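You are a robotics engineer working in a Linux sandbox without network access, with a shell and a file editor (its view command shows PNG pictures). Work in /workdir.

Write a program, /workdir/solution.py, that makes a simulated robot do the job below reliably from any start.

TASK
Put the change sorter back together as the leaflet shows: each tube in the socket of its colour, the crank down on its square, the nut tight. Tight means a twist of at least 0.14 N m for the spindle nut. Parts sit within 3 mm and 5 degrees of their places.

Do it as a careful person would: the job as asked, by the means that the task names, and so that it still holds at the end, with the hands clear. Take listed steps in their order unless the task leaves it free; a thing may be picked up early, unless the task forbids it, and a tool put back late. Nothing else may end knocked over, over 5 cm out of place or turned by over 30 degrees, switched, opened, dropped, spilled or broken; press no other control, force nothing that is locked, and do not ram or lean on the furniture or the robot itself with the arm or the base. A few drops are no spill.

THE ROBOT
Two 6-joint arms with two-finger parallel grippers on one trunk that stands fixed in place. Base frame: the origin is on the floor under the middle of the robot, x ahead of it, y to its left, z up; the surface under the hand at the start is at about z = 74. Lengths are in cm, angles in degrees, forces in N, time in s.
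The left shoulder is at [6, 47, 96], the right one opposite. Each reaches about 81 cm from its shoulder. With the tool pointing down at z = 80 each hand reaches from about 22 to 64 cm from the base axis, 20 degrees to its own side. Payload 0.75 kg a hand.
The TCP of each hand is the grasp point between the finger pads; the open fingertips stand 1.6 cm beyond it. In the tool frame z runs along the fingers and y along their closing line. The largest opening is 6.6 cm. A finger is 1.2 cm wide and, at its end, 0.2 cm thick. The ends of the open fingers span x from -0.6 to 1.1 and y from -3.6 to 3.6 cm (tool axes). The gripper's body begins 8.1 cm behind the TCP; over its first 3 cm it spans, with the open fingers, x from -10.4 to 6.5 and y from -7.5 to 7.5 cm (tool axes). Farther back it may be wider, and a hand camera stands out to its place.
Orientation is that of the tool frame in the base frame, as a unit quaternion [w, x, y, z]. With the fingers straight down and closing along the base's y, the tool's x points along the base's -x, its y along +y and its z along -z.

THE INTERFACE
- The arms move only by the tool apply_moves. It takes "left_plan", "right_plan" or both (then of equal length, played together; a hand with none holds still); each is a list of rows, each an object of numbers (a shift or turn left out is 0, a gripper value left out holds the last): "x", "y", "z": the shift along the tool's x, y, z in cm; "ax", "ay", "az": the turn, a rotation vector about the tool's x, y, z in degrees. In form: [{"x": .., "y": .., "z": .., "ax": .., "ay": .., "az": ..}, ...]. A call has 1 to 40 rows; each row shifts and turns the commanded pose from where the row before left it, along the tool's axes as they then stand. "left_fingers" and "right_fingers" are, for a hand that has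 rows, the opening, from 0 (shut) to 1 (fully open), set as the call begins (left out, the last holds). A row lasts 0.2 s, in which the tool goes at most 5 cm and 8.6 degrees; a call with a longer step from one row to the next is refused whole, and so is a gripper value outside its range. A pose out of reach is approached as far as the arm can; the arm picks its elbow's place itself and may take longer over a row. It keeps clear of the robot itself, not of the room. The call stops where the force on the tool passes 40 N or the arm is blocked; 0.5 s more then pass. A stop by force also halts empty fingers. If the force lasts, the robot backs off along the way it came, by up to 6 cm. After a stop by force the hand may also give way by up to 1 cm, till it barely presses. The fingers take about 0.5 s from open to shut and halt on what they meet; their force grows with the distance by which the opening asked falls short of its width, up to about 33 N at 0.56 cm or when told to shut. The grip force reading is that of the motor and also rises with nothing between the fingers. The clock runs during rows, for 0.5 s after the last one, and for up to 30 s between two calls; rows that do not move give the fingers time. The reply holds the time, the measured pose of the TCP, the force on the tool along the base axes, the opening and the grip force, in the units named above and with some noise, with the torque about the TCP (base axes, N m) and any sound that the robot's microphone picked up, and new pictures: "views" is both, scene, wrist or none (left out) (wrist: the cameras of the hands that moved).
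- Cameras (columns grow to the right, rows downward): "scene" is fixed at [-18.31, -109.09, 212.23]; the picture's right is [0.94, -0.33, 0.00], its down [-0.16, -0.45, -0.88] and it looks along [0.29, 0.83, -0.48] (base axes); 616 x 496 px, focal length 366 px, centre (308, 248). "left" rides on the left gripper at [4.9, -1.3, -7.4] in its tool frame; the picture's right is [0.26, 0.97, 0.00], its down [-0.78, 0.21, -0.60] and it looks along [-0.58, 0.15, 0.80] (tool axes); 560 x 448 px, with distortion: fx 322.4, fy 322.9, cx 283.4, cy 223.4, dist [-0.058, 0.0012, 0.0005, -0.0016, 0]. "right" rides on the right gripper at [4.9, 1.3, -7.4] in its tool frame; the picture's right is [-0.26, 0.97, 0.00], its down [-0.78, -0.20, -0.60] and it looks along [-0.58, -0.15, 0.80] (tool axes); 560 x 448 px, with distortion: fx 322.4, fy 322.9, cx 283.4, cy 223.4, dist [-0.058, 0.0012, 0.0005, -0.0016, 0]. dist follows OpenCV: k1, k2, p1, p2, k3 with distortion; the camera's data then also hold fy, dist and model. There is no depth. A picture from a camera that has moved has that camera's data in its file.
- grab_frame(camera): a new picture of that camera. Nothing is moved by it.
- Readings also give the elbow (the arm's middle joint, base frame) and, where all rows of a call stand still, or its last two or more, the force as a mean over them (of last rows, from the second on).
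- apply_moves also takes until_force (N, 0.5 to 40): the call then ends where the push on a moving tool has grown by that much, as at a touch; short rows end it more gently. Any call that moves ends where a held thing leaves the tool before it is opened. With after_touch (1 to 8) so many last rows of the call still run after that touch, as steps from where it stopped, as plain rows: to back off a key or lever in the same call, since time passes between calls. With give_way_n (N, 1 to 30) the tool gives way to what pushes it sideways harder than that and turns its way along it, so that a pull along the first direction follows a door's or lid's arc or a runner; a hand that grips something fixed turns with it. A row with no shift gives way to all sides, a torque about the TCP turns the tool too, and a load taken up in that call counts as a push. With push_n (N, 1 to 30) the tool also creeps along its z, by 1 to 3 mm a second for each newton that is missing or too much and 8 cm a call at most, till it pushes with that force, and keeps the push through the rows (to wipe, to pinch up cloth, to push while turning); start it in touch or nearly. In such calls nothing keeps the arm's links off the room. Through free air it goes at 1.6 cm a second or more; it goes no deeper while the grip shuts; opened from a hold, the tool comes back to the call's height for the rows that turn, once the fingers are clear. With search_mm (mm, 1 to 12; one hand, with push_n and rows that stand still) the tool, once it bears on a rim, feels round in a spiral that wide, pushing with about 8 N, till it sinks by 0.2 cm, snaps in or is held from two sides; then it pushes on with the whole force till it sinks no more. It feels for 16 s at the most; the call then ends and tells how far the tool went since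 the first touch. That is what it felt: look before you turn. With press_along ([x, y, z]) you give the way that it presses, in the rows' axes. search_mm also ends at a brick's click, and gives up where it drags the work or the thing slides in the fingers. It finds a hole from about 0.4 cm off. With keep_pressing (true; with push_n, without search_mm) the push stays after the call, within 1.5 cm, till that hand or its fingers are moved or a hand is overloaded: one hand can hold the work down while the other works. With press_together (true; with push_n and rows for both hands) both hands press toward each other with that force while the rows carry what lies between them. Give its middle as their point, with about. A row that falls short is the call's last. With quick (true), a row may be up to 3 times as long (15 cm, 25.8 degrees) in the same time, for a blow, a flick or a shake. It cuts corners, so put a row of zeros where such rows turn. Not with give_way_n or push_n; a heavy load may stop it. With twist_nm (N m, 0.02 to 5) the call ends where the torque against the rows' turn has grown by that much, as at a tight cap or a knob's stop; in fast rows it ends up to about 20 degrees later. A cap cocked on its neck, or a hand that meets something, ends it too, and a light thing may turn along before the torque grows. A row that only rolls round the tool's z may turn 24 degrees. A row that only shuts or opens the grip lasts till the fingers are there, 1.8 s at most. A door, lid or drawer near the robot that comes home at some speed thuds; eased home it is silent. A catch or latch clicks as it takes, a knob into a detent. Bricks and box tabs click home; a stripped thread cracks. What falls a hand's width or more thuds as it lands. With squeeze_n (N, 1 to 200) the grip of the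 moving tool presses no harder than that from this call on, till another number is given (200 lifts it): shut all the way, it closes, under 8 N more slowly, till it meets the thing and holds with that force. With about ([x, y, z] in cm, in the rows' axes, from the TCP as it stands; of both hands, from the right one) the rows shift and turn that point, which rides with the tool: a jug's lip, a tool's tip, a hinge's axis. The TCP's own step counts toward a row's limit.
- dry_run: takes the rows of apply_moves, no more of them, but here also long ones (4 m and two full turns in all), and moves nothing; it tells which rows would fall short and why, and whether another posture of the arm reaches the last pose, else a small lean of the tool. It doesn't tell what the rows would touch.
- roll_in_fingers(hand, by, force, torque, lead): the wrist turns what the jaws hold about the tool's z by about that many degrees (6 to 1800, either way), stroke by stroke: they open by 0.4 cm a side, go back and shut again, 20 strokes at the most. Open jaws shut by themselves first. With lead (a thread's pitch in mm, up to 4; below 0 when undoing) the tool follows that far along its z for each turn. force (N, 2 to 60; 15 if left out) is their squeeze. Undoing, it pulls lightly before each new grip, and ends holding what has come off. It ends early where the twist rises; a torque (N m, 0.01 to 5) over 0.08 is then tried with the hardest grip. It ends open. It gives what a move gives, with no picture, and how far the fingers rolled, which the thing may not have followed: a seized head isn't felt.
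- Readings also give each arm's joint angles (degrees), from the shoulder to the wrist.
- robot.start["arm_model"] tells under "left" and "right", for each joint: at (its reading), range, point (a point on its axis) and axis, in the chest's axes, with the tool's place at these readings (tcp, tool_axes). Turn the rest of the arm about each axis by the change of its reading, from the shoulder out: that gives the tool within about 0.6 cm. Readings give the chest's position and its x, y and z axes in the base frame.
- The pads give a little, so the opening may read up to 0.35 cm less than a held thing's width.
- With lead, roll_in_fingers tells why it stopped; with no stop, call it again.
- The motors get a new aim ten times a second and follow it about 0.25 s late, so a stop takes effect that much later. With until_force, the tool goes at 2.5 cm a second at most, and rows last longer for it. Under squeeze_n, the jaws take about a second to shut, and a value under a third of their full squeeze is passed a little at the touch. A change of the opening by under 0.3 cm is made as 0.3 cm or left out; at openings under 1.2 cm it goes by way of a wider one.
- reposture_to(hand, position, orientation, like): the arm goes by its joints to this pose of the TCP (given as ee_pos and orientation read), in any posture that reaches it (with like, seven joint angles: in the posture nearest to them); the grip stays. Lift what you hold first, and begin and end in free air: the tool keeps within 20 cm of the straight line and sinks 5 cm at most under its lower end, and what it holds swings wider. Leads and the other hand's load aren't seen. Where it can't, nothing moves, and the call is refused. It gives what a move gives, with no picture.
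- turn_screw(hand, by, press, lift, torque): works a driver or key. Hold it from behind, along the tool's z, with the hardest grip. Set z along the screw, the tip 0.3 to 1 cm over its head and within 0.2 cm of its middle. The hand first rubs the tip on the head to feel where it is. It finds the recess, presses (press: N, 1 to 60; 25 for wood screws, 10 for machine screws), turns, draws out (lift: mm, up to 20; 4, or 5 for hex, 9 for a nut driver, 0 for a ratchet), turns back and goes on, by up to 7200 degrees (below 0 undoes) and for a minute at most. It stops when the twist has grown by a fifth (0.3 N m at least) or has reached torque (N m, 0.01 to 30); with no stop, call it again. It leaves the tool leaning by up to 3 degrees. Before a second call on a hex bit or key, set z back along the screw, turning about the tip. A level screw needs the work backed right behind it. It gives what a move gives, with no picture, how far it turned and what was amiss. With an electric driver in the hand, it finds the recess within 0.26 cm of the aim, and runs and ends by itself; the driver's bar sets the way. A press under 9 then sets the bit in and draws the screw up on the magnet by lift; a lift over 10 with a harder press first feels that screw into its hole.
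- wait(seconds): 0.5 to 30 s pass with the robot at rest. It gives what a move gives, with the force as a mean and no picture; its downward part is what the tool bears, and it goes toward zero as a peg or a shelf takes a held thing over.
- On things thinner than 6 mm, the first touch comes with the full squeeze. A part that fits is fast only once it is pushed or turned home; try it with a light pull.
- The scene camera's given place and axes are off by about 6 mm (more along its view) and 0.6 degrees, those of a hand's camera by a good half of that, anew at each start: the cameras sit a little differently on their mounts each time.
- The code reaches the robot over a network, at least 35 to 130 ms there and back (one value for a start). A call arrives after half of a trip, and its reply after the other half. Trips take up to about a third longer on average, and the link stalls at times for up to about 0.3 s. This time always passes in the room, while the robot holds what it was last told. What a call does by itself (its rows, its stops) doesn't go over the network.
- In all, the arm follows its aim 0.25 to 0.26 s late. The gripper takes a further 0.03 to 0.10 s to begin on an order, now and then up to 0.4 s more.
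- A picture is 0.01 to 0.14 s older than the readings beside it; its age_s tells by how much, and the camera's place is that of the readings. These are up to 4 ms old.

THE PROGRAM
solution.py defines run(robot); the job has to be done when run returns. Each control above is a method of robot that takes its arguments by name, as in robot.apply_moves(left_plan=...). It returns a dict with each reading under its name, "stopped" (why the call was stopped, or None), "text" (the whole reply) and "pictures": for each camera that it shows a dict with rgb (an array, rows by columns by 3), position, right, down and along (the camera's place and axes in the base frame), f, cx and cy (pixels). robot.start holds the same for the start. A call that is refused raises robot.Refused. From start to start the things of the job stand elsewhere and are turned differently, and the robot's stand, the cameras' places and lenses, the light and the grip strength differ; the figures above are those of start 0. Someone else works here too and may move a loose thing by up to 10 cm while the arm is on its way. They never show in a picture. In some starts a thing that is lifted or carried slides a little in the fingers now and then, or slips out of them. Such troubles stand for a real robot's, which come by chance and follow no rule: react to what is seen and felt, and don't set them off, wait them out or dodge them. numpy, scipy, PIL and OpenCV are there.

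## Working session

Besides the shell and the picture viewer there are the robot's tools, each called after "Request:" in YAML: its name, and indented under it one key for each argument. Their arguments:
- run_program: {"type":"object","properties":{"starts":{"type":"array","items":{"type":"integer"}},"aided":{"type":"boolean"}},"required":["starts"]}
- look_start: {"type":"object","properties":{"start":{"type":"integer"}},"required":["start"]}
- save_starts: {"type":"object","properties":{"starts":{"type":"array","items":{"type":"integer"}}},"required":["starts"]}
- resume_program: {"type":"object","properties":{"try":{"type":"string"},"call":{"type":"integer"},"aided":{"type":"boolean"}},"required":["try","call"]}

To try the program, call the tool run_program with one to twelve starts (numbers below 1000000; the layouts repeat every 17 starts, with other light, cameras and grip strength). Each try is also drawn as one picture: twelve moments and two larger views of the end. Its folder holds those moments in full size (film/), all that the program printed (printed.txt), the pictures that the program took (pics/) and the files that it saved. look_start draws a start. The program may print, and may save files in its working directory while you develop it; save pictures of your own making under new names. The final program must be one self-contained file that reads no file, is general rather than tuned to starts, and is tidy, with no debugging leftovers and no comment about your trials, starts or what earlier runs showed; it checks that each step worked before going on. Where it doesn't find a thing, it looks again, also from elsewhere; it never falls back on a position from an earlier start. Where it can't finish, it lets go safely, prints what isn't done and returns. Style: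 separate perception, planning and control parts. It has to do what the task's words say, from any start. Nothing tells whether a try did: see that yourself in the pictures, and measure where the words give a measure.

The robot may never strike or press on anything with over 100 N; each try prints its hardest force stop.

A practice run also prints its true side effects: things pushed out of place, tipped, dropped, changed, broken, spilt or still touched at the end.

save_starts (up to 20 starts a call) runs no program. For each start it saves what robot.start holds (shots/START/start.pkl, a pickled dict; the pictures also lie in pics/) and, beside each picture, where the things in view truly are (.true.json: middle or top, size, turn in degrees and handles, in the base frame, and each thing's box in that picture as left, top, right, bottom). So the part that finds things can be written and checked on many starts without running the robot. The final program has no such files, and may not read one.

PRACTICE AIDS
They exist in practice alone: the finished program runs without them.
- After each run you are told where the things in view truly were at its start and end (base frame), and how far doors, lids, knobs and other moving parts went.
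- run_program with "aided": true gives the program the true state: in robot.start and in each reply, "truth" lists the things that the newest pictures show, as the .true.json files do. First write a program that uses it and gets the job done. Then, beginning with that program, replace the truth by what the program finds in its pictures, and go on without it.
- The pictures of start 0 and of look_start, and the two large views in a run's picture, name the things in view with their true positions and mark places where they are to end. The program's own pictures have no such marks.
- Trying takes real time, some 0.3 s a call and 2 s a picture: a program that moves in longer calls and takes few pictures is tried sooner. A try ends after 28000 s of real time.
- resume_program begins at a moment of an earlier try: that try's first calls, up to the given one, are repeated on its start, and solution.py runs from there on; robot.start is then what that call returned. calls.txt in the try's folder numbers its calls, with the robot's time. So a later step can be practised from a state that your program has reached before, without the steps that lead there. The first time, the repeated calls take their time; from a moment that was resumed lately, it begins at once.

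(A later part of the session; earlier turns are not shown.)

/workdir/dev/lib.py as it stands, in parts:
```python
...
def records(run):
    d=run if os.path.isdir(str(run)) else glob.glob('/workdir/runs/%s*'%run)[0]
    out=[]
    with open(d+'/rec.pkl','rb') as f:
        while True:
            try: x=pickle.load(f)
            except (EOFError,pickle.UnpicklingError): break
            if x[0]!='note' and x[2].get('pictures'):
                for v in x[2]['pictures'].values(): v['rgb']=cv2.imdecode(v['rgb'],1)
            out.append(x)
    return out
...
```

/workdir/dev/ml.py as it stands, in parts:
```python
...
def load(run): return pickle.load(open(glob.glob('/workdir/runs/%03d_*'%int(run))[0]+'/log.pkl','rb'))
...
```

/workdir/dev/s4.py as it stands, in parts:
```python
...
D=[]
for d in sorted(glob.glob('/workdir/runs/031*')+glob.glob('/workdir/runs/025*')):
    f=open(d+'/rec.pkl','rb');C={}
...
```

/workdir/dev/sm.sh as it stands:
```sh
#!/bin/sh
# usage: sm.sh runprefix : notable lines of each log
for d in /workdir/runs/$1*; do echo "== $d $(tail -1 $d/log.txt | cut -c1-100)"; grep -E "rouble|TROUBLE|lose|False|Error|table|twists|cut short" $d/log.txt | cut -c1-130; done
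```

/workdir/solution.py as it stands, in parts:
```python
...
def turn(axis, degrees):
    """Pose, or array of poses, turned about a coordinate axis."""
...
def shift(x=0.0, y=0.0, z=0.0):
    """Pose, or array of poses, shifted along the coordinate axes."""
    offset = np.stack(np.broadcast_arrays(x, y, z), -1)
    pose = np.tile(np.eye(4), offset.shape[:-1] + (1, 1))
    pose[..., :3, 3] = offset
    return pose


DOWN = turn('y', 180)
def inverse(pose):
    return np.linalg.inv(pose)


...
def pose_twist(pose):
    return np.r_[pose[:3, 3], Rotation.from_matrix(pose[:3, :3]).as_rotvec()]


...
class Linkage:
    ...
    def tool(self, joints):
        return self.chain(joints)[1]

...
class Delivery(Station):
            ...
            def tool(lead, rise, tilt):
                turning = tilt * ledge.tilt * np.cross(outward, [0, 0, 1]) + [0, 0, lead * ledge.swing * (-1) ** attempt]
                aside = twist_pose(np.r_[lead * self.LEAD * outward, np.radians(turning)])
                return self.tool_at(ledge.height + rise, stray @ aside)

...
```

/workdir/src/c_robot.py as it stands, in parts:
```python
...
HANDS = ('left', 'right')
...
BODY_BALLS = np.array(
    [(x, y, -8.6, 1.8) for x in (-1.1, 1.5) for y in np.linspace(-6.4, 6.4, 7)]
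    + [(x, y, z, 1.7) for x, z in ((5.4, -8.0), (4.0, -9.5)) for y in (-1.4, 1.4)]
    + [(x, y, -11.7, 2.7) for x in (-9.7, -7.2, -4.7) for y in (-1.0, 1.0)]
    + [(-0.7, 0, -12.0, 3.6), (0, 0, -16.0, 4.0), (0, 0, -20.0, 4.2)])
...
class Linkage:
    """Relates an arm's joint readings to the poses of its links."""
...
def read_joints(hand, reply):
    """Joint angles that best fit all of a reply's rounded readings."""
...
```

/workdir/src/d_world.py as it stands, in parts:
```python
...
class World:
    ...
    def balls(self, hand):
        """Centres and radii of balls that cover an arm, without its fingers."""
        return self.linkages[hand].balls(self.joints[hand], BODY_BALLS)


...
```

```bash
cd /workdir; dev/sm.sh 032; tail -20 runs/032_start49/log.txt | cut -c1-160; cat runs/032_start49/printed.txt; cat runs/032_start50/printed.txt
```

```text
== /workdir/runs/032_start48 555 1334 UNDONE []
 83  188 landed nickel tube 0 [0.12 -0.28 1.11 | -0.1 -1.1 -0.5] 0.08 False
237  494 landed crank 0 [0.00 0.12 0.83 | 0.1 0.4 -0.3] 0.03 False
243  503 landed crank 1 [-0.15 0.08 0.82 | 0.1 0.8 0.8] 0.02 False
249  512 landed crank 2 [-0.11 -0.04 0.82 | 0.1 0.0 1.0] 0.02 False
268  564 trouble the right arm was stopped (stopped in row 5 (right hand): the held thing left the tool; the commanded pose is now
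270  566 lose nut
494 1204 strokes False 0.03 []
502 1221 twists 15 0.13 0.06
503 1222 twists 15 0.05 0.02
504 1224 twists 15 0.03 0.06
505 1225 twists 15 0.19 0.06
508 1233 strokes False 0.03 [0.19]
510 1236 twists 24 0.22 0.06
511 1238 twists 24 0.14 0.02
512 1240 twists 24 0.28 0.06
515 1246 strokes False 0.02 [0.19 0.28]
517 1250 twists 24 -0.05 0.06
518 1252 twists 24 0.12 0.02
519 1253 twists 24 0.25 0.06
520 1255 twists 24 -0.06 0.06
523 1261 strokes False 0.02 [0.19 0.28 0.25]
525 1265 twists 200 0.01 0.06
526 1267 twists 200 0.10 0.02
527 1268 twists 200 0.25 0.06
528 1270 twists 200 0.00 0.06
531 1278 strokes False 0.03 [0.19 0.28 0.25 0.25]
533 1281 twists 200 0.00 0.06
534 1283 twists 200 0.09 0.02
535 1285 twists 200 0.25 0.06
536 1286 twists 200 0.03 0.06
539 1293 strokes False 0.03 [0.19 0.28 0.25 0.25 0.25]
541 1297 twists 200 0.02 0.06
542 1298 twists 200 0.08 0.02
543 1300 twists 200 0.29 0.06
546 1306 strokes False 0.03 [0.19 0.28 0.25 | 14.3 14.3 16.6]
== /workdir/runs/032_start49 
153  351 pick bowl right 4.01 lean 20 tip 0 table
163  376 trouble the fingers missed the bowl
165  377 pick bowl right 4.02 lean 20 tip 0 table
174  419 trouble the fingers missed the bowl
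176  420 pick bowl right 4.00 lean 20 tip 0 table
== /workdir/runs/032_start50 456 1118 UNDONE []
171  377 landed bowl 0 [-0.13 0.02 7.11 | -0.1 0.5 0.0] -0.14 False
231  488 landed crank 0 [-0.04 0.09 0.81 | 0.1 0.4 -0.0] 0.01 False
241  504 pick nut right 16.15 lean 10 tip 0 table
250  537 station nut table right 0.73 0.00
403 1001 strokes False 0.00 []
411 1018 twists 15 0.17 0.10
412 1020 twists 15 -0.03 0.04
413 1022 twists 15 0.13 0.07
414 1024 twists 15 0.16 0.07
417 1031 strokes False -0.00 [0.17]
419 1035 twists 24 0.00 0.10
420 1037 twists 24 0.06 0.04
421 1039 twists 24 0.20 0.07
422 1041 twists 24 0.23 0.07
425 1048 strokes False 0.00 [0.17 0.23]
427 1052 twists 24 0.11 0.10
428 1054 twists 24 0.12 0.04
429 1056 twists 24 0.22 0.07
430 1057 twists 24 0.21 0.07
433 1064 strokes False -0.00 [0.17 0.23 0.22]
435 1068 twists 200 0.12 0.10
436 1070 twists 200 0.21 0.04
437 1072 twists 200 0.34 0.07
440 1078 strokes False -0.01 [0.17 0.23 0.22 0.34]
442 1082 twists 200 0.13 0.10
443 1083 twists 200 0.20 0.04
444 1085 twists 200 0.35 0.07
447 1091 strokes False -0.01 [0.17 0.23 0.22 0.34 0.35]
== /workdir/runs/032_start52 570 1467 UNDONE []
 38   97 pick dime tube left 2.57 lean 10 tip 0 table
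 48  136 station dime tube table left 0.86 0.00
 80  206 pick nickel tube left 3.33 lean 10 tip 0 table
 89  236 station nickel tube table left 0.69 0.00
122  315 pick penny tube left 4.44 lean 10 tip 0 table
131  350 station penny tube table left 0.69 0.00
201  509 pick rail left 2.37 lean 10 tip 0 table
212  535 station rail table left 0.50 0.00
244  606 pick bowl right 3.38 lean 0 tip 0 table
253  629 station bowl table right 0.55 0.00
519 1358 strokes False 0.04 []
527 1376 twists 15 0.04 0.09
528 1378 twists 15 0.00 0.05
529 1379 twists 15 0.05 0.04
530 1381 twists 15 0.22 0.07
533 1388 strokes False 0.03 [0.22]
536 1394 twists 24 0.23 0.09
537 1396 twists 24 -0.03 0.05
538 1397 twists 24 0.08 0.04
539 1399 twists 24 0.21 0.07
542 1406 strokes False 0.04 [0.22 0.23]
544 1410 twists 24 0.17 0.09
545 1412 twists 24 -0.01 0.05
546 1414 twists 24 0.08 0.04
547 1416 twists 24 0.18 0.07
550 1423 strokes False 0.03 [0.22 0.23 0.18]
553 1428 twists 200 0.34 0.09
556 1432 strokes False 0.03 [0.22 0.23 0.18 0.34]
558 1436 twists 200 0.39 0.09
561 1441 strokes False 0.03 [0.22 0.23 0.18 0.34 0.39]
    self._send(rows, **options)
    ~~~~~~~~~~^^^^^^^^^^^^^^^^^
  File "solution.py", line 1497, in _send
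    self.take_over()
    ~~~~~~~~~~~~~~^^
  File "solution.py", line 1477, in take_over
    self.note(self.robot.reposture_to(hand=self.hand, position=pose[:3, 3].tolist(),
              ~~~~~~~~~~~~~~~~~~~~~~~^^^^^^^^^^^^^^^^^^^^^^^^^^^^^^^^^^^^^^^^^^^^^^^
                                       orientation=orientation.tolist()))
                                       ^^^^^^^^^^^^^^^^^^^^^^^^^^^^^^^^^
  File "solution.py", line 2275, in call
    s.n+=1;r=getattr(s._r,name)(**kw);s._put(name,kw,r);return r
             ~~~~~~~~~~~~~~~~~~^^^^^^
           ~~~~~~~~~~~~^^
Refused: it found no way there; nothing moved
```

View /workdir/runs/032_start52/film.png

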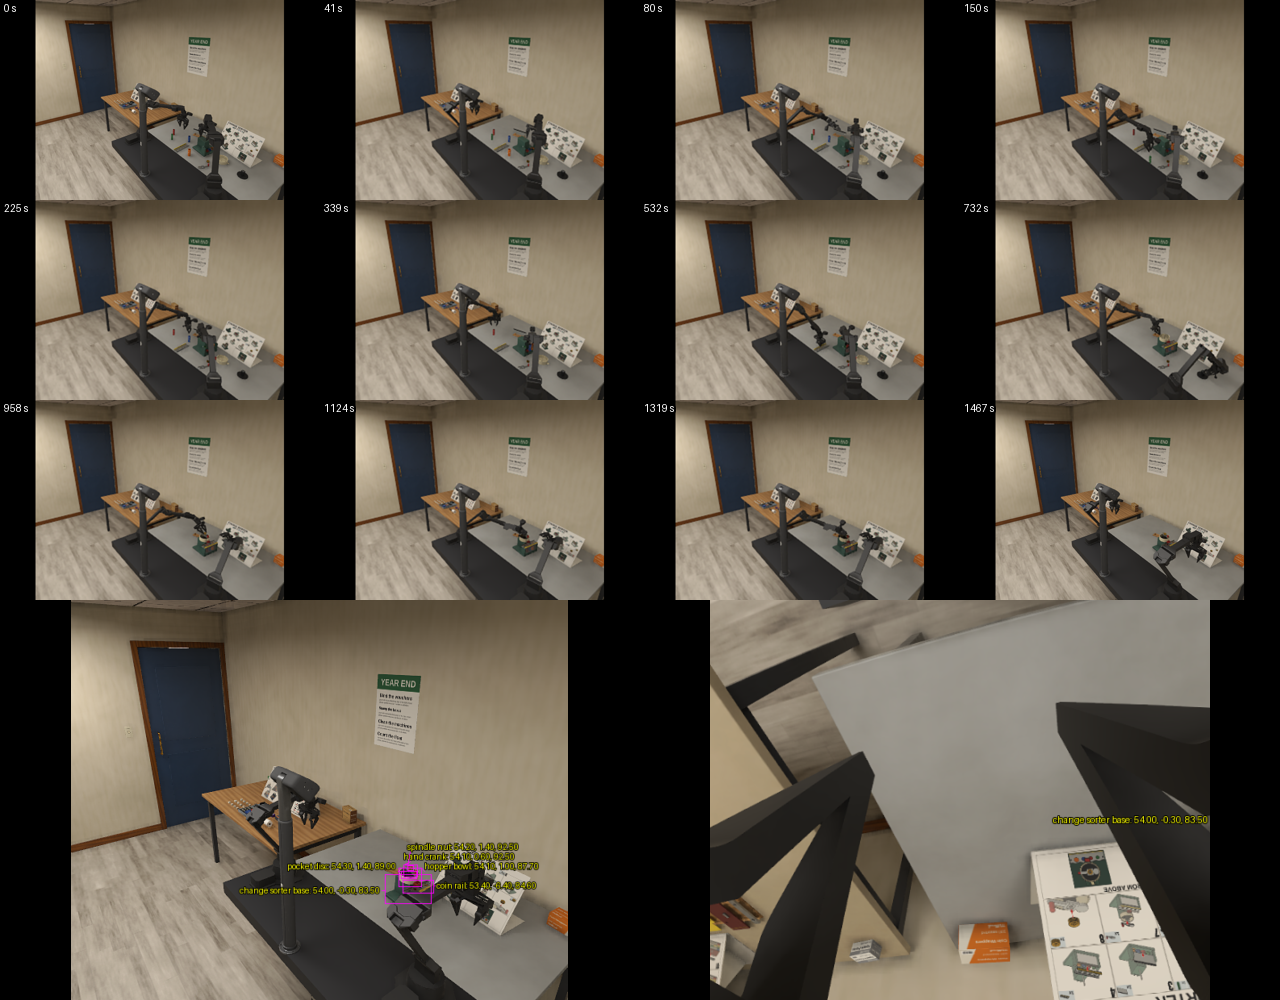

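```bash
cd /workdir && sed -n '/^15[0-9]/,$p' runs/032_start49/log.txt | head -30 | cut -c1-160; sed -n '/^1[5-8][0-9]/p' runs/032_start49/looks.txt | cut -c1-200; cat dev/calls.py; python3 dev/calls.py 032_start49 153 181 | cut -c1-260
```

```text
150  346 home rail [-0.03 0.04 0.04 | 0.0 -0.0 0.0]
153  351 released rail True [-0.03 0.02 0.08 | 0.9 -0.1 -0.1] True
153  351 CHECKPOINT done rail
153  351 pick bowl right 4.01 lean 20 tip 0 table
163  376 grip bowl 0.00 0.34 [2.94 -0.00 12.70 | -0.0 -10.5 0.0]
163  376 trouble the fingers missed the bowl
165  377 pick bowl right 4.02 lean 20 tip 0 table
174  419 grip bowl 0.00 0.34 [0.73 0.00 16.72 | -0.0 27.6 0.0]
174  419 trouble the fingers missed the bowl
176  420 pick bowl right 4.00 lean 20 tip 0 table
180  436 Traceback (most recent call last):
  File "solution.py", line 2323, in run
    j=begin(robot);note('UNDONE',j.run())
                                 ~~~~~^^
  File "solution.py", line 2246, in run
    self.fit(name)
    ~~~~~~~~^^^^^^
  File "solution.py", line 2216, in fit
    self.pick(name, transfer)
    ~~~~~~~~~^^^^^^^^^^^^^^^^
  File "solution.py", line 2112, in pick
    bench.glide(hand, tool(3.5))
    ~~~~~~~~~~~^^^^^^^^^^^^^^^^^
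  File "solution.py", line 1644, in glide
    self.arms[hand].follow(self.line_to(hand, pose, step), **options)
    ~~~~~~~~~~~~~~~~~~~~~~^^^^^^^^^^^^^^^^^^^^^^^^^^^^^^^^^^^^^^^^^^^
  File "solution.py", line 1509, in follow
    self._send(rows, **options)
    ~~~~~~~~~~^^^^^^^^^^^^^^^^^
  File "solution.py", line 1497, in _send
153 l:base 0.23/0.66/0.95 l:disc 0.20/0.90/1.00 l:rail 0.52/0.81/1.00 l:cran 0.42/0.72/1.00 r:base 0.69/0.59/0.77 r:bowl 0.22/0.62/1.00 r:stan 0.43/0.67/0.92 r:quar 0.49/0.82/0.01! r:dime 0.59/0.68/0.
155 r:base 0.61/0.56/0.67 r:bowl 0.29/0.67/1.00 r:stan 0.46/0.72/0.89 r:quar 0.40/0.79/0.01! r:dime 0.33/0.65/0.00! r:nick 0.29/0.56/0.39 r:penn 0.31/0.42/0.26! r:shie 0.55/0.69/0.97 r:rail 0.49/0.81/
157 r:base 0.60/0.54/0.65 r:bowl 0.60/0.66/1.00 r:stan 0.46/0.67/0.91 r:disc 0.21/0.90/1.00 r:quar 0.40/0.84/0.12! r:dime 0.33/0.64/0.05! r:nick 0.23/0.60/0.48 r:penn 0.30/0.51/0.30! r:shie 0.34/0.68/
167 r:bowl 0.50/0.79/1.00
169 r:bowl 0.72/0.79/1.00
178 r:base 0.39/0.57/0.81 r:bowl 0.81/0.72/1.00 r:nick 0.13/0.46/0.58 r:penn 0.14/0.58/0.00! r:shie 0.30/0.72/1.00 r:rail 0.31/0.81/0.95
from lib import *
# usage: calls.py run lo hi
n=0;lo,hi=map(int,sys.argv[2:4])
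for x in records(sys.argv[1]):
    if x[0] in('note','start'): continue
    n+=1
    if lo<=n<=hi:
        r=x[2];hs=[h for h in HANDS if h+'_plan' in x[1] or x[1].get('hand')==h]
        print(n,x[0][:6],'%.0f'%r['clock'],{k:v for k,v in x[1].items() if k.endswith('fingers') or k=='squeeze_n' or k=='views'},*['%s n%d %s F%s w%.2f q%s'%(h[0],len(x[1].get(h+'_plan',[])),r[h+'_ee_pos'],r[h+'_force'],r[h+'_gripper_width'],read_joints(h,r).round()) for h in hs[:1 if 'views' in x[1] else 2]],(r['stopped'] or '')[:60],[l for l in r['text'].split('\n') if 'sound' in l])
153 apply_ 351 {'views': 'wrist'} l n1 [42.01, 4.32, 93.38] F[1.9, -2.5, -0.4] w1.54 q[-47.  37.  60.  -8.  74.  41.]  []
154 apply_ 359 {'right_fingers': 0.393939393939394} r n36 [29.83, -4.69, 84.43] F[0.9, 4.4, -3.9] w2.60 q[ 83.  42.  95. -75.  74.  32.]  []
155 apply_ 360 {'views': 'wrist'} r n1 [29.82, -4.71, 84.44] F[1.8, 5.3, -3.2] w2.60 q[ 83.  42.  95. -75.  74.  32.]  []
156 apply_ 361 {} r n33 [29.96, -5.65, 82.48] F[-0.6, -5.5, 3.4] w2.60 q[ 83.  48.  91. -72.  79.  34.]  []
157 apply_ 362 {'views': 'wrist'} r n1 [29.96, -5.65, 82.49] F[-1.3, -5.6, 3.7] w2.60 q[ 83.  48.  91. -72.  79.  34.]  []
158 apply_ 363 {} r n34 [29.96, -5.64, 82.49] F[0.6, -5.2, 2.9] w2.60 q[ 83.  48.  91. -72.  79.  34.]  []
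159 apply_ 364 {} r n34 [29.97, -5.63, 82.49] F[0.4, -5.1, 3.9] w2.60 q[ 83.  48.  91. -72.  79.  34.]  []
160 apply_ 364 {} r n40 [29.97, -5.62, 82.49] F[-0.5, -5.8, 2.9] w2.60 q[ 83.  48.  91. -72.  79.  34.]  []
161 apply_ 373 {} r n40 [44.69, -10.45, 85.64] F[-1.2, -0.1, -3.3] w2.60 q[ 52.  31.  92. -37.  42.  -6.]  []
162 apply_ 374 {} r n5 [45.4, -10.78, 86.03] F[-0.7, -0.9, -2.3] w2.60 q[ 50.  31.  90. -31.  42. -12.]  []
163 apply_ 376 {'right_fingers': 0.0, 'squeeze_n': 200} r n3 [45.42, -10.72, 86.14] F[0.2, -0.7, -2.4] w0.00 q[ 50.  30.  90. -32.  42. -12.]  []
164 apply_ 377 {} l n1 [41.93, 4.37, 93.48] F[1.5, -0.5, -0.3] w1.54 q[-47.  36.  60.  -8.  74.  41.]  []
165 apply_ 377 {} r n1 [45.44, -10.68, 86.21] F[0.9, -0.7, -2.6] w0.00 q[ 50.  30.  90. -32.  42. -12.]  []
166 apply_ 391 {'right_fingers': 0.393939393939394} r n38 [43.43, -13.52, 94.49] F[-1.8, -1.5, -0.4] w2.60 q[ 59.  27.  87. -53.  71.  91.]  []
167 apply_ 392 {'views': 'wrist'} r n1 [43.4, -13.47, 94.49] F[-1.1, -1.3, -0.1] w2.60 q[ 59.  27.  87. -53.  71.  91.]  []
168 apply_ 397 {} r n20 [45.69, -15.18, 91.19] F[0.5, -0.1, -1.8] w2.60 q[ 56.  31.  88. -55.  67.  92.]  []
169 apply_ 398 {'views': 'wrist'} r n1 [45.65, -15.15, 91.23] F[0.0, -2.2, -1.8] w2.60 q[ 56.  31.  88. -55.  67.  92.]  []
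170 apply_ 402 {} r n19 [47.45, -16.24, 89.67] F[-0.8, -0.4, -3.1] w2.60 q[ 53.  33.  88. -56.  64.  92.]  []
171 apply_ 406 {} r n17 [47.46, -16.17, 89.62] F[0.0, -0.7, -2.3] w2.60 q[ 53.  33.  88. -56.  64.  92.]  []
172 apply_ 415 {} r n40 [45.3, -15.35, 89.7] F[0.9, 1.4, -2.9] w2.60 q[ 58.  33.  90. -61.  68.  98.]  []
173 apply_ 418 {} r n11 [48.13, -16.63, 89.1] F[-0.5, -0.3, -2.1] w2.60 q[ 52.  33.  88. -56.  63.  92.]  []
174 apply_ 419 {'right_fingers': 0.0, 'squeeze_n': 200} r n3 [48.09, -16.56, 89.15] F[0.4, 0.2, -2.3] w0.00 q[ 52.  33.  88. -56.  63.  92.]  []
175 apply_ 420 {} l n1 [41.94, 4.34, 93.59] F[0.7, 0.6, 0.1] w1.54 q[-47.  36.  60.  -8.  74.  41.]  []
176 apply_ 420 {} r n1 [48.1, -16.53, 89.2] F[0.2, -0.2, -2.6] w0.00 q[ 52.  33.  88. -56.  63.  92.]  []
177 apply_ 433 {'right_fingers': 0.393939393939394} r n31 [41.79, -7.31, 91.62] F[0.7, 4.2, -1.5] w2.60 q[ 60.  28.  87. -43.  53.  28.]  []
178 apply_ 434 {'views': 'wrist'} r n1 [41.79, -7.32, 91.63] F[-0.1, 3.0, -1.4] w2.60 q[ 60.  27.  87. -43.  53.  28.]  []
179 apply_ 436 {} r n18 [39.01, -8.01, 90.9] F[1.0, 6.1, -2.3] w2.60 q[ 68.  36.  82. -56.  75.  47.] stopped in row 5 (right hand): the arm was blocked (hand on  []
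```

```bash
cd /workdir/dev && cat > c4.py <<'E'
from lib import *
# usage: c4.py run calls... : full text
n=0;want=list(map(int,sys.argv[2:]))
for x in records(sys.argv[1]):
    if x[0] in('note','start'): continue
    n+=1
    if n in want: print('-----',n,x[0],{k:(v if not k.endswith('plan') else len(v)) for k,v in x[1].items()});print(x[2]['text'])
E
python3 c4.py 032_start49 153 154 156 179 | cut -c1-400
```

```text
----- 153 apply_moves {'views': 'wrist', 'left_plan': 1, 'right_plan': 1}
clock: 350.6
left_ee_pos: [42.01, 4.32, 93.38]
left_orientation: [0.078, 0.68, 0.725, -0.074]
left_force: [1.9, -2.5, -0.4]
left_mean force: [1.76, -2.4, -0.3]
left_wrist_torque: [-0.02, -0.07, 0.0]
left_gripper_width: 1.54
left_gripper_force: 0.0
left_joint angles: [47.1, 36.6, 0.0, 60.3, 8.1, 73.6, -40.9]
left_elbow: [21.39, 30.4, 116.5]
right_ee_pos: [31.29, -4.06, 83.96]
right_orientation: [-0.327, 0.616, -0.549, 0.461]
right_force: [0.5, 0.2, -0.2]
right_mean force: [0.1, -0.04, -0.01]
right_wrist_torque: [-0.03, -0.01, 0.0]
right_gripper_width: 6.59
right_gripper_force: 0.0
right_joint angles: [81.4, 44.4, 0.0, 93.1, -76.8, 73.2, 32.0]
right_elbow: [9.79, -22.01, 113.3]
left joints allow a turn about the tool's z of: [130.0, -210.0]
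right joints allow a turn about the tool's z of: [140.0, -10.0]
chest position: [0.01, 0.01, 96.02]
chest axes: [[1.0, 0.0, 0.0], [0.0, 1.0, 0.0], [0.0, 0.0, 1.0]]
----- 154 apply_moves {'right_plan': 36, 'right_fingers': 0.393939393939394}
clock: 358.8
left_ee_pos: [41.98, 4.34, 93.41]
left_orientation: [0.078, 0.68, 0.725, -0.074]
left_force: [1.5, -2.1, -1.3]
left_wrist_torque: [-0.02, -0.05, 0.0]
left_gripper_width: 1.54
left_gripper_force: 0.1
left_joint angles: [47.1, 36.6, 0.0, 60.4, 8.1, 73.7, -40.9]
left_elbow: [21.39, 30.4, 116.5]
right_ee_pos: [29.83, -4.69, 84.43]
right_orientation: [-0.323, 0.619, -0.549, 0.459]
right_force: [0.9, 4.4, -3.9]
right_wrist_torque: [0.0, 0.05, 0.11]
right_gripper_width: 2.6
right_gripper_force: 0.1
right_joint angles: [83.1, 42.5, 0.0, 95.5, -75.3, 73.8, 32.5]
right_elbow: [9.01, -22.51, 114.1]
right hand out of reach, approached as far as the arm can: row 2 (row 2: the arm would meet the robot's body; short by 0.4 cm and 0.0 degrees)
right joints allow a turn about the tool's z of: [140.0, 0.0]
chest position: [0.01, 0.01, 96.02]
chest axes: [[1.0, 0.0, 0.0], [0.0, 1.0, 0.0], [0.0, 0.0, 1.0]]
----- 156 apply_moves {'right_plan': 33}
clock: 360.9
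left_ee_pos: [41.98, 4.34, 93.42]
left_orientation: [0.078, 0.68, 0.725, -0.074]
left_force: [0.9, -0.9, 0.0]
left_wrist_torque: [-0.02, -0.05, 0.0]
left_gripper_width: 1.54
left_gripper_force: 0.0
left_joint angles: [47.1, 36.6, 0.0, 60.4, 8.1, 73.7, -40.9]
left_elbow: [21.39, 30.4, 116.5]
right_ee_pos: [29.96, -5.65, 82.48]
right_orientation: [-0.297, 0.586, -0.573, 0.49]
right_force: [-0.6, -5.5, 3.4]
right_wrist_torque: [0.0, -0.04, 0.02]
right_gripper_width: 2.6
right_gripper_force: 0.0
right_joint angles: [82.9, 47.5, 0.0, 91.2, -72.2, 78.9, 33.5]
right_elbow: [9.3, -21.09, 111.9]
right hand out of reach, approached as far as the arm can: row 2 (row 2: the arm would meet the robot's body; short by 2.9 cm and 6.0 degrees)
right joints allow a turn about the tool's z of: [140.0, 0.0]
the right wrist leant on something, up to 7 N
chest position: [0.01, 0.01, 96.02]
chest axes: [[1.0, 0.0, 0.0], [0.0, 1.0, 0.0], [0.0, 0.0, 1.0]]
----- 179 apply_moves {'right_plan': 18}
clock: 435.6
left_ee_pos: [42.88, 6.34, 92.51]
left_orientation: [0.06, 0.689, 0.72, -0.058]
left_force: [-1.4, 2.4, -1.1]
left_wrist_torque: [0.02, 0.0, -0.05]
left_gripper_width: 1.54
left_gripper_force: 0.0
left_joint angles: [45.4, 36.8, 0.0, 61.4, 6.7, 74.8, -43.4]
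left_elbow: [21.91, 30.8, 116.5]
right_ee_pos: [39.01, -8.01, 90.9]
right_orientation: [0.316, -0.331, 0.83, -0.319]
right_force: [1.0, 6.1, -2.3]
right_wrist_torque: [0.03, -0.09, 0.04]
right_gripper_width: 2.6
right_gripper_force: 0.1
right_joint angles: [68.0, 35.8, 0.0, 82.0, -56.2, 74.9, 46.7]
right_elbow: [14.4, -26.19, 116.8]
right joints allow a turn about the tool's z of: [120.0, -220.0]
chest position: [-0.0, 0.01, 96.02]
chest axes: [[1.0, 0.0, 0.0], [0.0, 1.0, 0.0], [0.0, 0.0, 1.0]]
stops so far: 1
stopped in row 5 (right hand): the arm was blocked (hand on the other arm); the commanded pose is now the measured one
```

```bash
cd /workdir/dev && cat > b5.py <<'E'
from lib import *
import re
# closest approach to the base axis, and all unusual text lines
from collections import Counter
C=Counter()
for d in sorted(glob.glob('/workdir/runs/03[12]*')+glob.glob('/workdir/runs/025*')):
    best=[];n=0
    f=open(d+'/rec.pkl','rb')
    while True:
        try: x=pickle.load(f)
        except Exception: break
        if x[0] in('note','start'): continue
        n+=1;r=x[2]
        for l in r['text'].split('\n'):
            if not re.match(r'(clock|left_|right_|chest|left joints allow|right joints allow|picture|stops so far)',l): C[re.sub(r'[-\d.]+','#',l)[:150]]+=1; 
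            if 'reach' in l or 'leant' in l: print(d[-12:],n,l[:200])
        for h in HANDS:
            q=read_joints(h,r);c,rad=Linkage(h).balls(q,BODY_BALLS);g=np.hypot(c[:,0],c[:,1])-rad;i=g.argmin();best.append((g[i],n,h,c[i].round(1)))
    best.sort(key=lambda b:b[0]);print(d[-12:],best[0])
for k,v in C.most_common(): print(v,k)
E
python3 b5.py
```

```text
/025_start37 (np.float64(9.943118293611564), 93, 'right', array([13.6, -3. , 94.7]))
/025_start41 (np.float64(13.994830963892824), 58, 'right', array([ 16.9,  -6.8, 101.1]))
/025_start42 (np.float64(25.024521114518897), 192, 'left', array([ 27.2,   5.3, 109.7]))
/025_start44 (np.float64(9.836386540149103), 146, 'right', array([12.6, -6.2, 96.7]))
/031_start51 58 right hand out of reach, approached as far as the arm can: row 28 (row 28: the arm would meet the robot's body; short by 2.2 cm and 4.0 degrees)
/031_start51 (np.float64(11.520883181695858), 78, 'right', array([14.6, -5.8, 90. ]))
/031_start53 (np.float64(28.132710743084473), 4, 'left', array([ 29.2,   6.3, 111.4]))
/031_start55 (np.float64(19.40421735605011), 83, 'left', array([21.2,  0.4, 95.8]))
/031_start57 (np.float64(12.468384915467837), 248, 'right', array([16.3, -2.3, 93.9]))
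/031_start60 (np.float64(13.922450516326528), 39, 'left', array([ 16.7,   6.4, 103.3]))
/031_start62 (np.float64(12.857058977285803), 100, 'right', array([16.8, -2.7, 91.5]))
/031_start63 (np.float64(14.448406638751674), 81, 'right', array([ 18. ,  -4.2, 100.8]))
/031_start64 (np.float64(8.124570189431573), 245, 'right', array([11.9, -2.3, 98.3]))
/032_start48 (np.float64(15.14592146928289), 261, 'right', array([18.5, -5. , 98.4]))
/032_start49 154 right hand out of reach, approached as far as the arm can: row 2 (row 2: the arm would meet the robot's body; short by 0.4 cm and 0.0 degrees)
/032_start49 156 right hand out of reach, approached as far as the arm can: row 2 (row 2: the arm would meet the robot's body; short by 2.9 cm and 6.0 degrees)
/032_start49 156 the right wrist leant on something, up to 7 N
/032_start49 157 the right wrist leant on something, up to 7 N
/032_start49 158 right hand out of reach, approached as far as the arm can: row 1 (row 1: the arm would meet the robot's body; short by 3.3 cm and 6.0 degrees)
/032_start49 158 the right wrist leant on something, up to 7 N
/032_start49 159 right hand out of reach, approached as far as the arm can: row 1 (row 1: the arm would meet the robot's body; short by 3.3 cm and 6.0 degrees)
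/032_start49 159 the right wrist leant on something, up to 6 N
/032_start49 160 right hand out of reach, approached as far as the arm can: row 1 (row 1: the arm would meet the robot's body; short by 3.5 cm and 6.0 degrees)
/032_start49 160 the right wrist leant on something, up to 6 N
/032_start49 161 the right wrist leant on something, up to 8 N
/032_start49 (np.float64(7.444493501649553), 155, 'right', array([11.4, -2.6, 91.8]))
/032_start50 (np.float64(17.647826722188004), 74, 'right', array([ 19.6,  -9.2, 104.3]))
/032_start52 (np.float64(16.407323740435363), 172, 'left', array([ 17.8,   3.7, 107.8]))
63 head pan, tilt: [#, #]
9 stopped in row # (right hand): the held thing left the tool; the commanded pose is now the measured one
6 stopped in row # (left hand): the held thing left the tool; the commanded pose is now the measured one
6 right hand out of reach, approached as far as the arm can: row # (row #: the arm would meet the robot's body; short by # cm and # degrees)
6 the right wrist leant on something, up to # N
2 stopped in row # (right hand): the force on the tool passed its limit at # N (the readings are from after the stop); the commanded pose is now the mea
1 heard: thud
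1 stopped in row # (right hand): the arm was blocked (hand on the other arm); the commanded pose is now the measured one
```

```bash
cd /workdir && ls runs/032_start49/film; python3 -c "
import cv2
a=cv2.imread('start0/pics/000_scene.png');a=a[150:496,120:520];cv2.imwrite('v/a.png',cv2.resize(a,None,fx=2.5,fy=2.5,interpolation=cv2.INTER_CUBIC))"
```

```text
00_0s.png
01_24s.png
02_49s.png
03_75s.png
04_100s.png
05_132s.png
06_157s.png
07_205s.png
08_244s.png
09_289s.png
10_359s.png
11_436s.png
```

View /workdir/v/a.png

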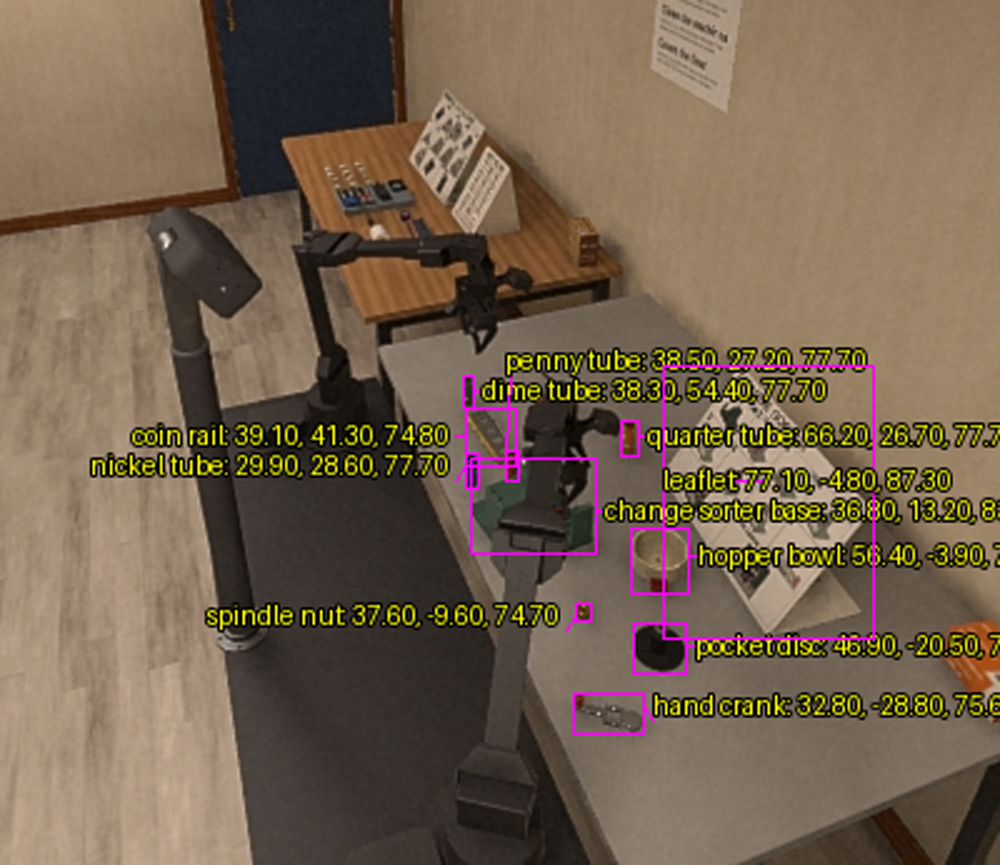

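```bash
cd /workdir && python3 dev/calls.py 031_start51 56 62 | cut -c1-200; cat > dev/e21.py <<'E'
import re
def run(robot):
    lk=Linkage('right');q=read_joints('right',robot.start);T0=lk.tool(q)
    def rows(poses):
        out=[];T=T0
        for P in poses:
            t=pose_twist(inverse(T)@P);out.append(dict(zip(('x','y','z','ax','ay','az'),np.r_[t[:3],np.degrees(t[3:])].tolist())));T=P
        return out
    first=True
    for x,y in [(-10,-15),(0,-15),(5,-15),(10,-15),(14,-15),(16,-15),(18,-15),(20,-15),(22,-15),(25,-15),(0,0),(5,0),(10,0),(14,0),(16,0),(18,0),(20,0),(22,0),(25,0),(25,-47),(28,-47),(20,-30),(16,-30)]:
        P=[shift(25,-10,104)@DOWN]+[shift(x,y,z)@turn('z',90)@DOWN for z in range(104,70,-1)]
        try: r=robot.dry_run(right_plan=rows(P));t=r['text']
        except robot.Refused as e: t='REFUSED %s'%e
        if first: print(t);first=False
        print(x,y,[l[:260] for l in t.split('\n') if 'row' in l or 'REF' in l])
E
cat src/*.py dev/e21.py > solution.py
```

```text
56 apply_ 132 {} r n26 [23.92, -47.49, 107.7] F[-0.8, 0.5, 0.5] w6.59 q[ -3. -35. 118.   2.  96.  -2.]  []
57 apply_ 140 {} l n36 [42.67, 8.28, 94.84] F[-0.3, -0.1, -0.6] w2.12 q[-45.  31.  67.  -5.  74.  24.]  []
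58 apply_ 148 {'right_fingers': 1.0} r n31 [33.29, -1.25, 84.58] F[-1.6, -3.3, 2.1] w6.59 q[  78.   42.  103. -102.   62.   24.]  []
59 apply_ 149 {'views': 'wrist'} l n1 [42.73, 8.3, 94.9] F[-1.1, 0.4, -0.7] w2.12 q[-45.  31.  67.  -5.  74.  24.]  []
60 apply_ 151 {} l n9 [42.99, 8.19, 85.76] F[3.5, -3.2, 0.4] w2.12 q[-45.  36.  76.  -6.  58.  25.]  []
61 apply_ 152 {'views': 'wrist'} l n1 [42.99, 8.19, 85.76] F[3.2, -2.8, 0.6] w2.12 q[-45.  36.  76.  -6.  58.  25.]  []
62 apply_ 154 {} l n4 [42.32, 8.69, 84.84] F[0.6, -1.0, -1.5] w2.12 q[-45.  32.  85.  -6.  47.  26.]  []
```

Request:
run_program:
  starts: [49]

```text
start 49: the program ran to its end; ended at 2 s after 23 calls; force stops 0; side effects: none; picture: runs/033_start49/film.png
truly, at the start (base frame, cm): change sorter base middle [50.8, 4.2, 83.5], turned -86.0 degrees; dime tube middle [28.9, 33.2, 77.7], turned 101.0 degrees; penny tube middle [30.4, 27.6, 77.7], turned -73.0 degrees; nickel tube middle [34.2, 43.1, 77.7], turned 43.0 degrees; quarter tube middle [52.4, 32.5, 77.7], turned 154.0 degrees; front shield middle [60.7, 32.6, 78.2], turned -80.0 degrees; coin rail middle [44.2, 30.2, 74.8], turned -87.0 degrees; hopper bowl middle [60.8, -14.8, 75.9], turned 75.0 degrees; pocket disc middle [40.0, -14.6, 76.7], turned -26.0 degrees; hand crank middle [30.5, 3.3, 75.6], turned -89.0 degrees; spindle nut middle [38.3, -36.1, 74.7], turned -60.0 degrees; shield stand middle [60.9, 32.6, 75.1], turned -80.0 degrees
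truly, at the end (base frame, cm): change sorter base middle [50.8, 4.2, 83.5], turned -86.0 degrees; dime tube middle [28.9, 33.2, 77.7], turned 101.0 degrees; penny tube middle [30.4, 27.6, 77.7], turned -73.0 degrees; nickel tube middle [34.2, 43.1, 77.7], turned 43.0 degrees; quarter tube middle [52.4, 32.5, 77.7], turned 154.0 degrees; front shield middle [60.7, 32.6, 78.2], turned -80.0 degrees; coin rail middle [44.2, 30.2, 74.8], turned -87.0 degrees; hopper bowl middle [60.8, -14.8, 75.9], turned 75.0 degrees; pocket disc middle [40.0, -14.6, 76.7], turned -26.0 degrees; hand crank middle [30.5, 3.3, 75.6], turned -89.0 degrees; spindle nut middle [38.3, -36.1, 74.7], turned -60.0 degrees; shield stand middle [60.9, 32.6, 75.1], turned -80.0 degrees
ort by 0.6 cm and 0.0 degrees; no clear posture reaches the last pose from here)"]
5 0 ["right hand would fall short: row 22, 23, 24, 25, 26, 27, 28, 29, 30, 31, 32, 33, 34, 35 (row 22: the arm would meet the robot's body; short by 0.6 cm and 0.0 degrees; no clear posture reaches the last pose from here)"]
10 0 ["right hand would fall short: row 22, 23, 24, 25, 26, 27, 28, 29, 30, 31, 32, 33, 34, 35 (row 22: the arm would meet the robot's body; short by 0.5 cm and 0.0 degrees; no clear posture reaches the last pose from here)"]
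14 0 ["right hand would fall short: row 22, 23, 24, 25, 26, 27, 28, 29, 30, 31, 32, 33, 34, 35 (row 22: the arm would meet the robot's body; short by 0.5 cm and 0.0 degrees; no clear posture reaches the last pose from here)"]
16 0 ["right hand would fall short: row 22, 23, 24, 25, 26, 27, 28, 29, 30, 31, 32, 33, 34, 35 (row 22: the arm would meet the robot's body; short by 0.5 cm and 0.0 degrees; no clear posture reaches the last pose from here)"]
18 0 ["right hand would fall short: row 22, 23, 24, 25, 26, 27, 28, 29, 30, 31, 32, 33, 34, 35 (row 22: the arm would meet the robot's body; short by 0.4 cm and 0.0 degrees; no clear posture reaches the last pose from here)"]
20 0 ["right hand would fall short: row 22, 23, 24, 25, 26, 27, 28, 29, 30, 31, 32, 33, 34, 35 (row 22: the arm would meet the robot's body; short by 0.4 cm and 0.0 degrees; no clear posture reaches the last pose from here)"]
22 0 ["right hand would fall short: row 25, 26, 27, 28, 29, 30, 31, 32, 33, 34, 35 (row 25: the arm would meet the robot's body; short by 0.7 cm and 0.0 degrees; no clear posture reaches the last pose from here; it does with the tool turned by [0.0, 30.0, 1.0] degree"]
25 0 ['every row is in reach']
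25 -47 ["right hand would fall short: row 31, 32, 33, 34, 35 (row 31: the arm would meet the robot's body; short by 1.1 cm and 0.0 degrees; no clear posture reaches the last pose from here; it does with the tool turned by [-11.0, 11.0, 0.0] degrees about the base axes)"]
28 -47 ['every row is in reach']
20 -30 ["right hand would fall short: row 22, 23, 24, 25, 26, 27, 28, 29, 30, 31, 32, 33, 34, 35 (row 22: the arm would meet the robot's body; short by 1.0 cm and 0.0 degrees; no clear posture reaches the last pose from here)"]
16 -30 ["right hand would fall short: row 22, 23, 24, 25, 26, 27, 28, 29, 30, 31, 32, 33, 34, 35 (row 22: the arm would meet the robot's body; short by 1.1 cm and 0.0 degrees; no clear posture reaches the last pose from here)"]
```

```bash
cd /workdir && cat runs/033*/printed.txt | cut -c1-700
```

```text
right hand would fall short: row 22, 23, 24, 25, 26, 27, 28, 29, 30, 31, 32, 33, 34, 35 (row 22: the arm would meet the robot's body; short by 1.1 cm and 0.0 degrees; no clear posture reaches the last pose from here)
-10 -15 ["right hand would fall short: row 22, 23, 24, 25, 26, 27, 28, 29, 30, 31, 32, 33, 34, 35 (row 22: the arm would meet the robot's body; short by 1.1 cm and 0.0 degrees; no clear posture reaches the last pose from here)"]
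0 -15 ["right hand would fall short: row 22, 23, 24, 25, 26, 27, 28, 29, 30, 31, 32, 33, 34, 35 (row 22: the arm would meet the robot's body; short by 1.0 cm and 0.0 degrees; no clear posture reaches the last pose from here)"]
5 -15 ["right hand would fall short: row 22, 23, 24, 25, 26, 27, 28, 29, 30, 31, 32, 33, 34, 35 (row 22: the arm would meet the robot's body; short by 0.9 cm and 0.0 degrees; no clear posture reaches the last pose from here)"]
10 -15 ["right hand would fall short: row 22, 23, 24, 25, 26, 27, 28, 29, 30, 31, 32, 33, 34, 35 (row 22: the arm would meet the robot's body; short by 0.9 cm and 0.0 degrees; no clear posture reaches the last pose from here)"]
14 -15 ["right hand would fall short: row 22, 23, 24, 25, 26, 27, 28, 29, 30, 31, 32, 33, 34, 35 (row 22: the arm would meet the robot's body; short by 0.7 cm and 0.0 degrees; no clear posture reaches the last pose from here)"]
16 -15 ["right hand would fall short: row 22, 23, 24, 25, 26, 27, 28, 29, 30, 31, 32, 33, 34, 35 (row 22: the arm would meet the robot's body; short by 0.7 cm and 0.0 degrees; no clear posture reaches the last pose from here)"]
18 -15 ["right hand would fall short: row 22, 23, 24, 25, 26, 27, 28, 29, 30, 31, 32, 33, 34, 35 (row 22: the arm would meet the robot's body; short by 0.7 cm and 0.0 degrees; no clear posture reaches the last pose from here)"]
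20 -15 ["right hand would fall short: row 22, 23, 24, 25, 26, 27, 28, 29, 30, 31, 32, 33, 34, 35 (row 22: the arm would meet the robot's body; short by 0.7 cm and 0.0 degrees; no clear posture reaches the last pose from here)"]
22 -15 ["right hand would fall short: row 25, 26, 27, 28, 29, 30, 31, 32, 33, 34, 35 (row 25: the arm would meet the robot's body; short by 1.1 cm and 0.0 degrees; no clear posture reaches the last pose from here; it does with the tool turned by [-21.0, 21.0, 0.0] degr"]
25 -15 ["right hand would fall short: row 34 (row 34: the arm would meet the robot's body; short by 0.7 cm and 0.0 degrees; another posture of the arm reaches the last pose)"]
0 0 ["right hand would fall short: row 22, 23, 24, 25, 26, 27, 28, 29, 30, 31, 32, 33, 34, 35 (row 22: the arm would meet the robot's body; short by 0.6 cm and 0.0 degrees; no clear posture reaches the last pose from here)"]
5 0 ["right hand would fall short: row 22, 23, 24, 25, 26, 27, 28, 29, 30, 31, 32, 33, 34, 35 (row 22: the arm would meet the robot's body; short by 0.6 cm and 0.0 degrees; no clear posture reaches the last pose from here)"]
10 0 ["right hand would fall short: row 22, 23, 24, 25, 26, 27, 28, 29, 30, 31, 32, 33, 34, 35 (row 22: the arm would meet the robot's body; short by 0.5 cm and 0.0 degrees; no clear posture reaches the last pose from here)"]
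14 0 ["right hand would fall short: row 22, 23, 24, 25, 26, 27, 28, 29, 30, 31, 32, 33, 34, 35 (row 22: the arm would meet the robot's body; short by 0.5 cm and 0.0 degrees; no clear posture reaches the last pose from here)"]
16 0 ["right hand would fall short: row 22, 23, 24, 25, 26, 27, 28, 29, 30, 31, 32, 33, 34, 35 (row 22: the arm would meet the robot's body; short by 0.5 cm and 0.0 degrees; no clear posture reaches the last pose from here)"]
18 0 ["right hand would fall short: row 22, 23, 24, 25, 26, 27, 28, 29, 30, 31, 32, 33, 34, 35 (row 22: the arm would meet the robot's body; short by 0.4 cm and 0.0 degrees; no clear posture reaches the last pose from here)"]
20 0 ["right hand would fall short: row 22, 23, 24, 25, 26, 27, 28, 29, 30, 31, 32, 33, 34, 35 (row 22: the arm would meet the robot's body; short by 0.4 cm and 0.0 degrees; no clear posture reaches the last pose from here)"]
22 0 ["right hand would fall short: row 25, 26, 27, 28, 29, 30, 31, 32, 33, 34, 35 (row 25: the arm would meet the robot's body; short by 0.7 cm and 0.0 degrees; no clear posture reaches the last pose from here; it does with the tool turned by [0.0, 30.0, 1.0] degree"]
25 0 ['every row is in reach']
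25 -47 ["right hand would fall short: row 31, 32, 33, 34, 35 (row 31: the arm would meet the robot's body; short by 1.1 cm and 0.0 degrees; no clear posture reaches the last pose from here; it does with the tool turned by [-11.0, 11.0, 0.0] degrees about the base axes)"]
28 -47 ['every row is in reach']
20 -30 ["right hand would fall short: row 22, 23, 24, 25, 26, 27, 28, 29, 30, 31, 32, 33, 34, 35 (row 22: the arm would meet the robot's body; short by 1.0 cm and 0.0 degrees; no clear posture reaches the last pose from here)"]
16 -30 ["right hand would fall short: row 22, 23, 24, 25, 26, 27, 28, 29, 30, 31, 32, 33, 34, 35 (row 22: the arm would meet the robot's body; short by 1.1 cm and 0.0 degrees; no clear posture reaches the last pose from here)"]
```

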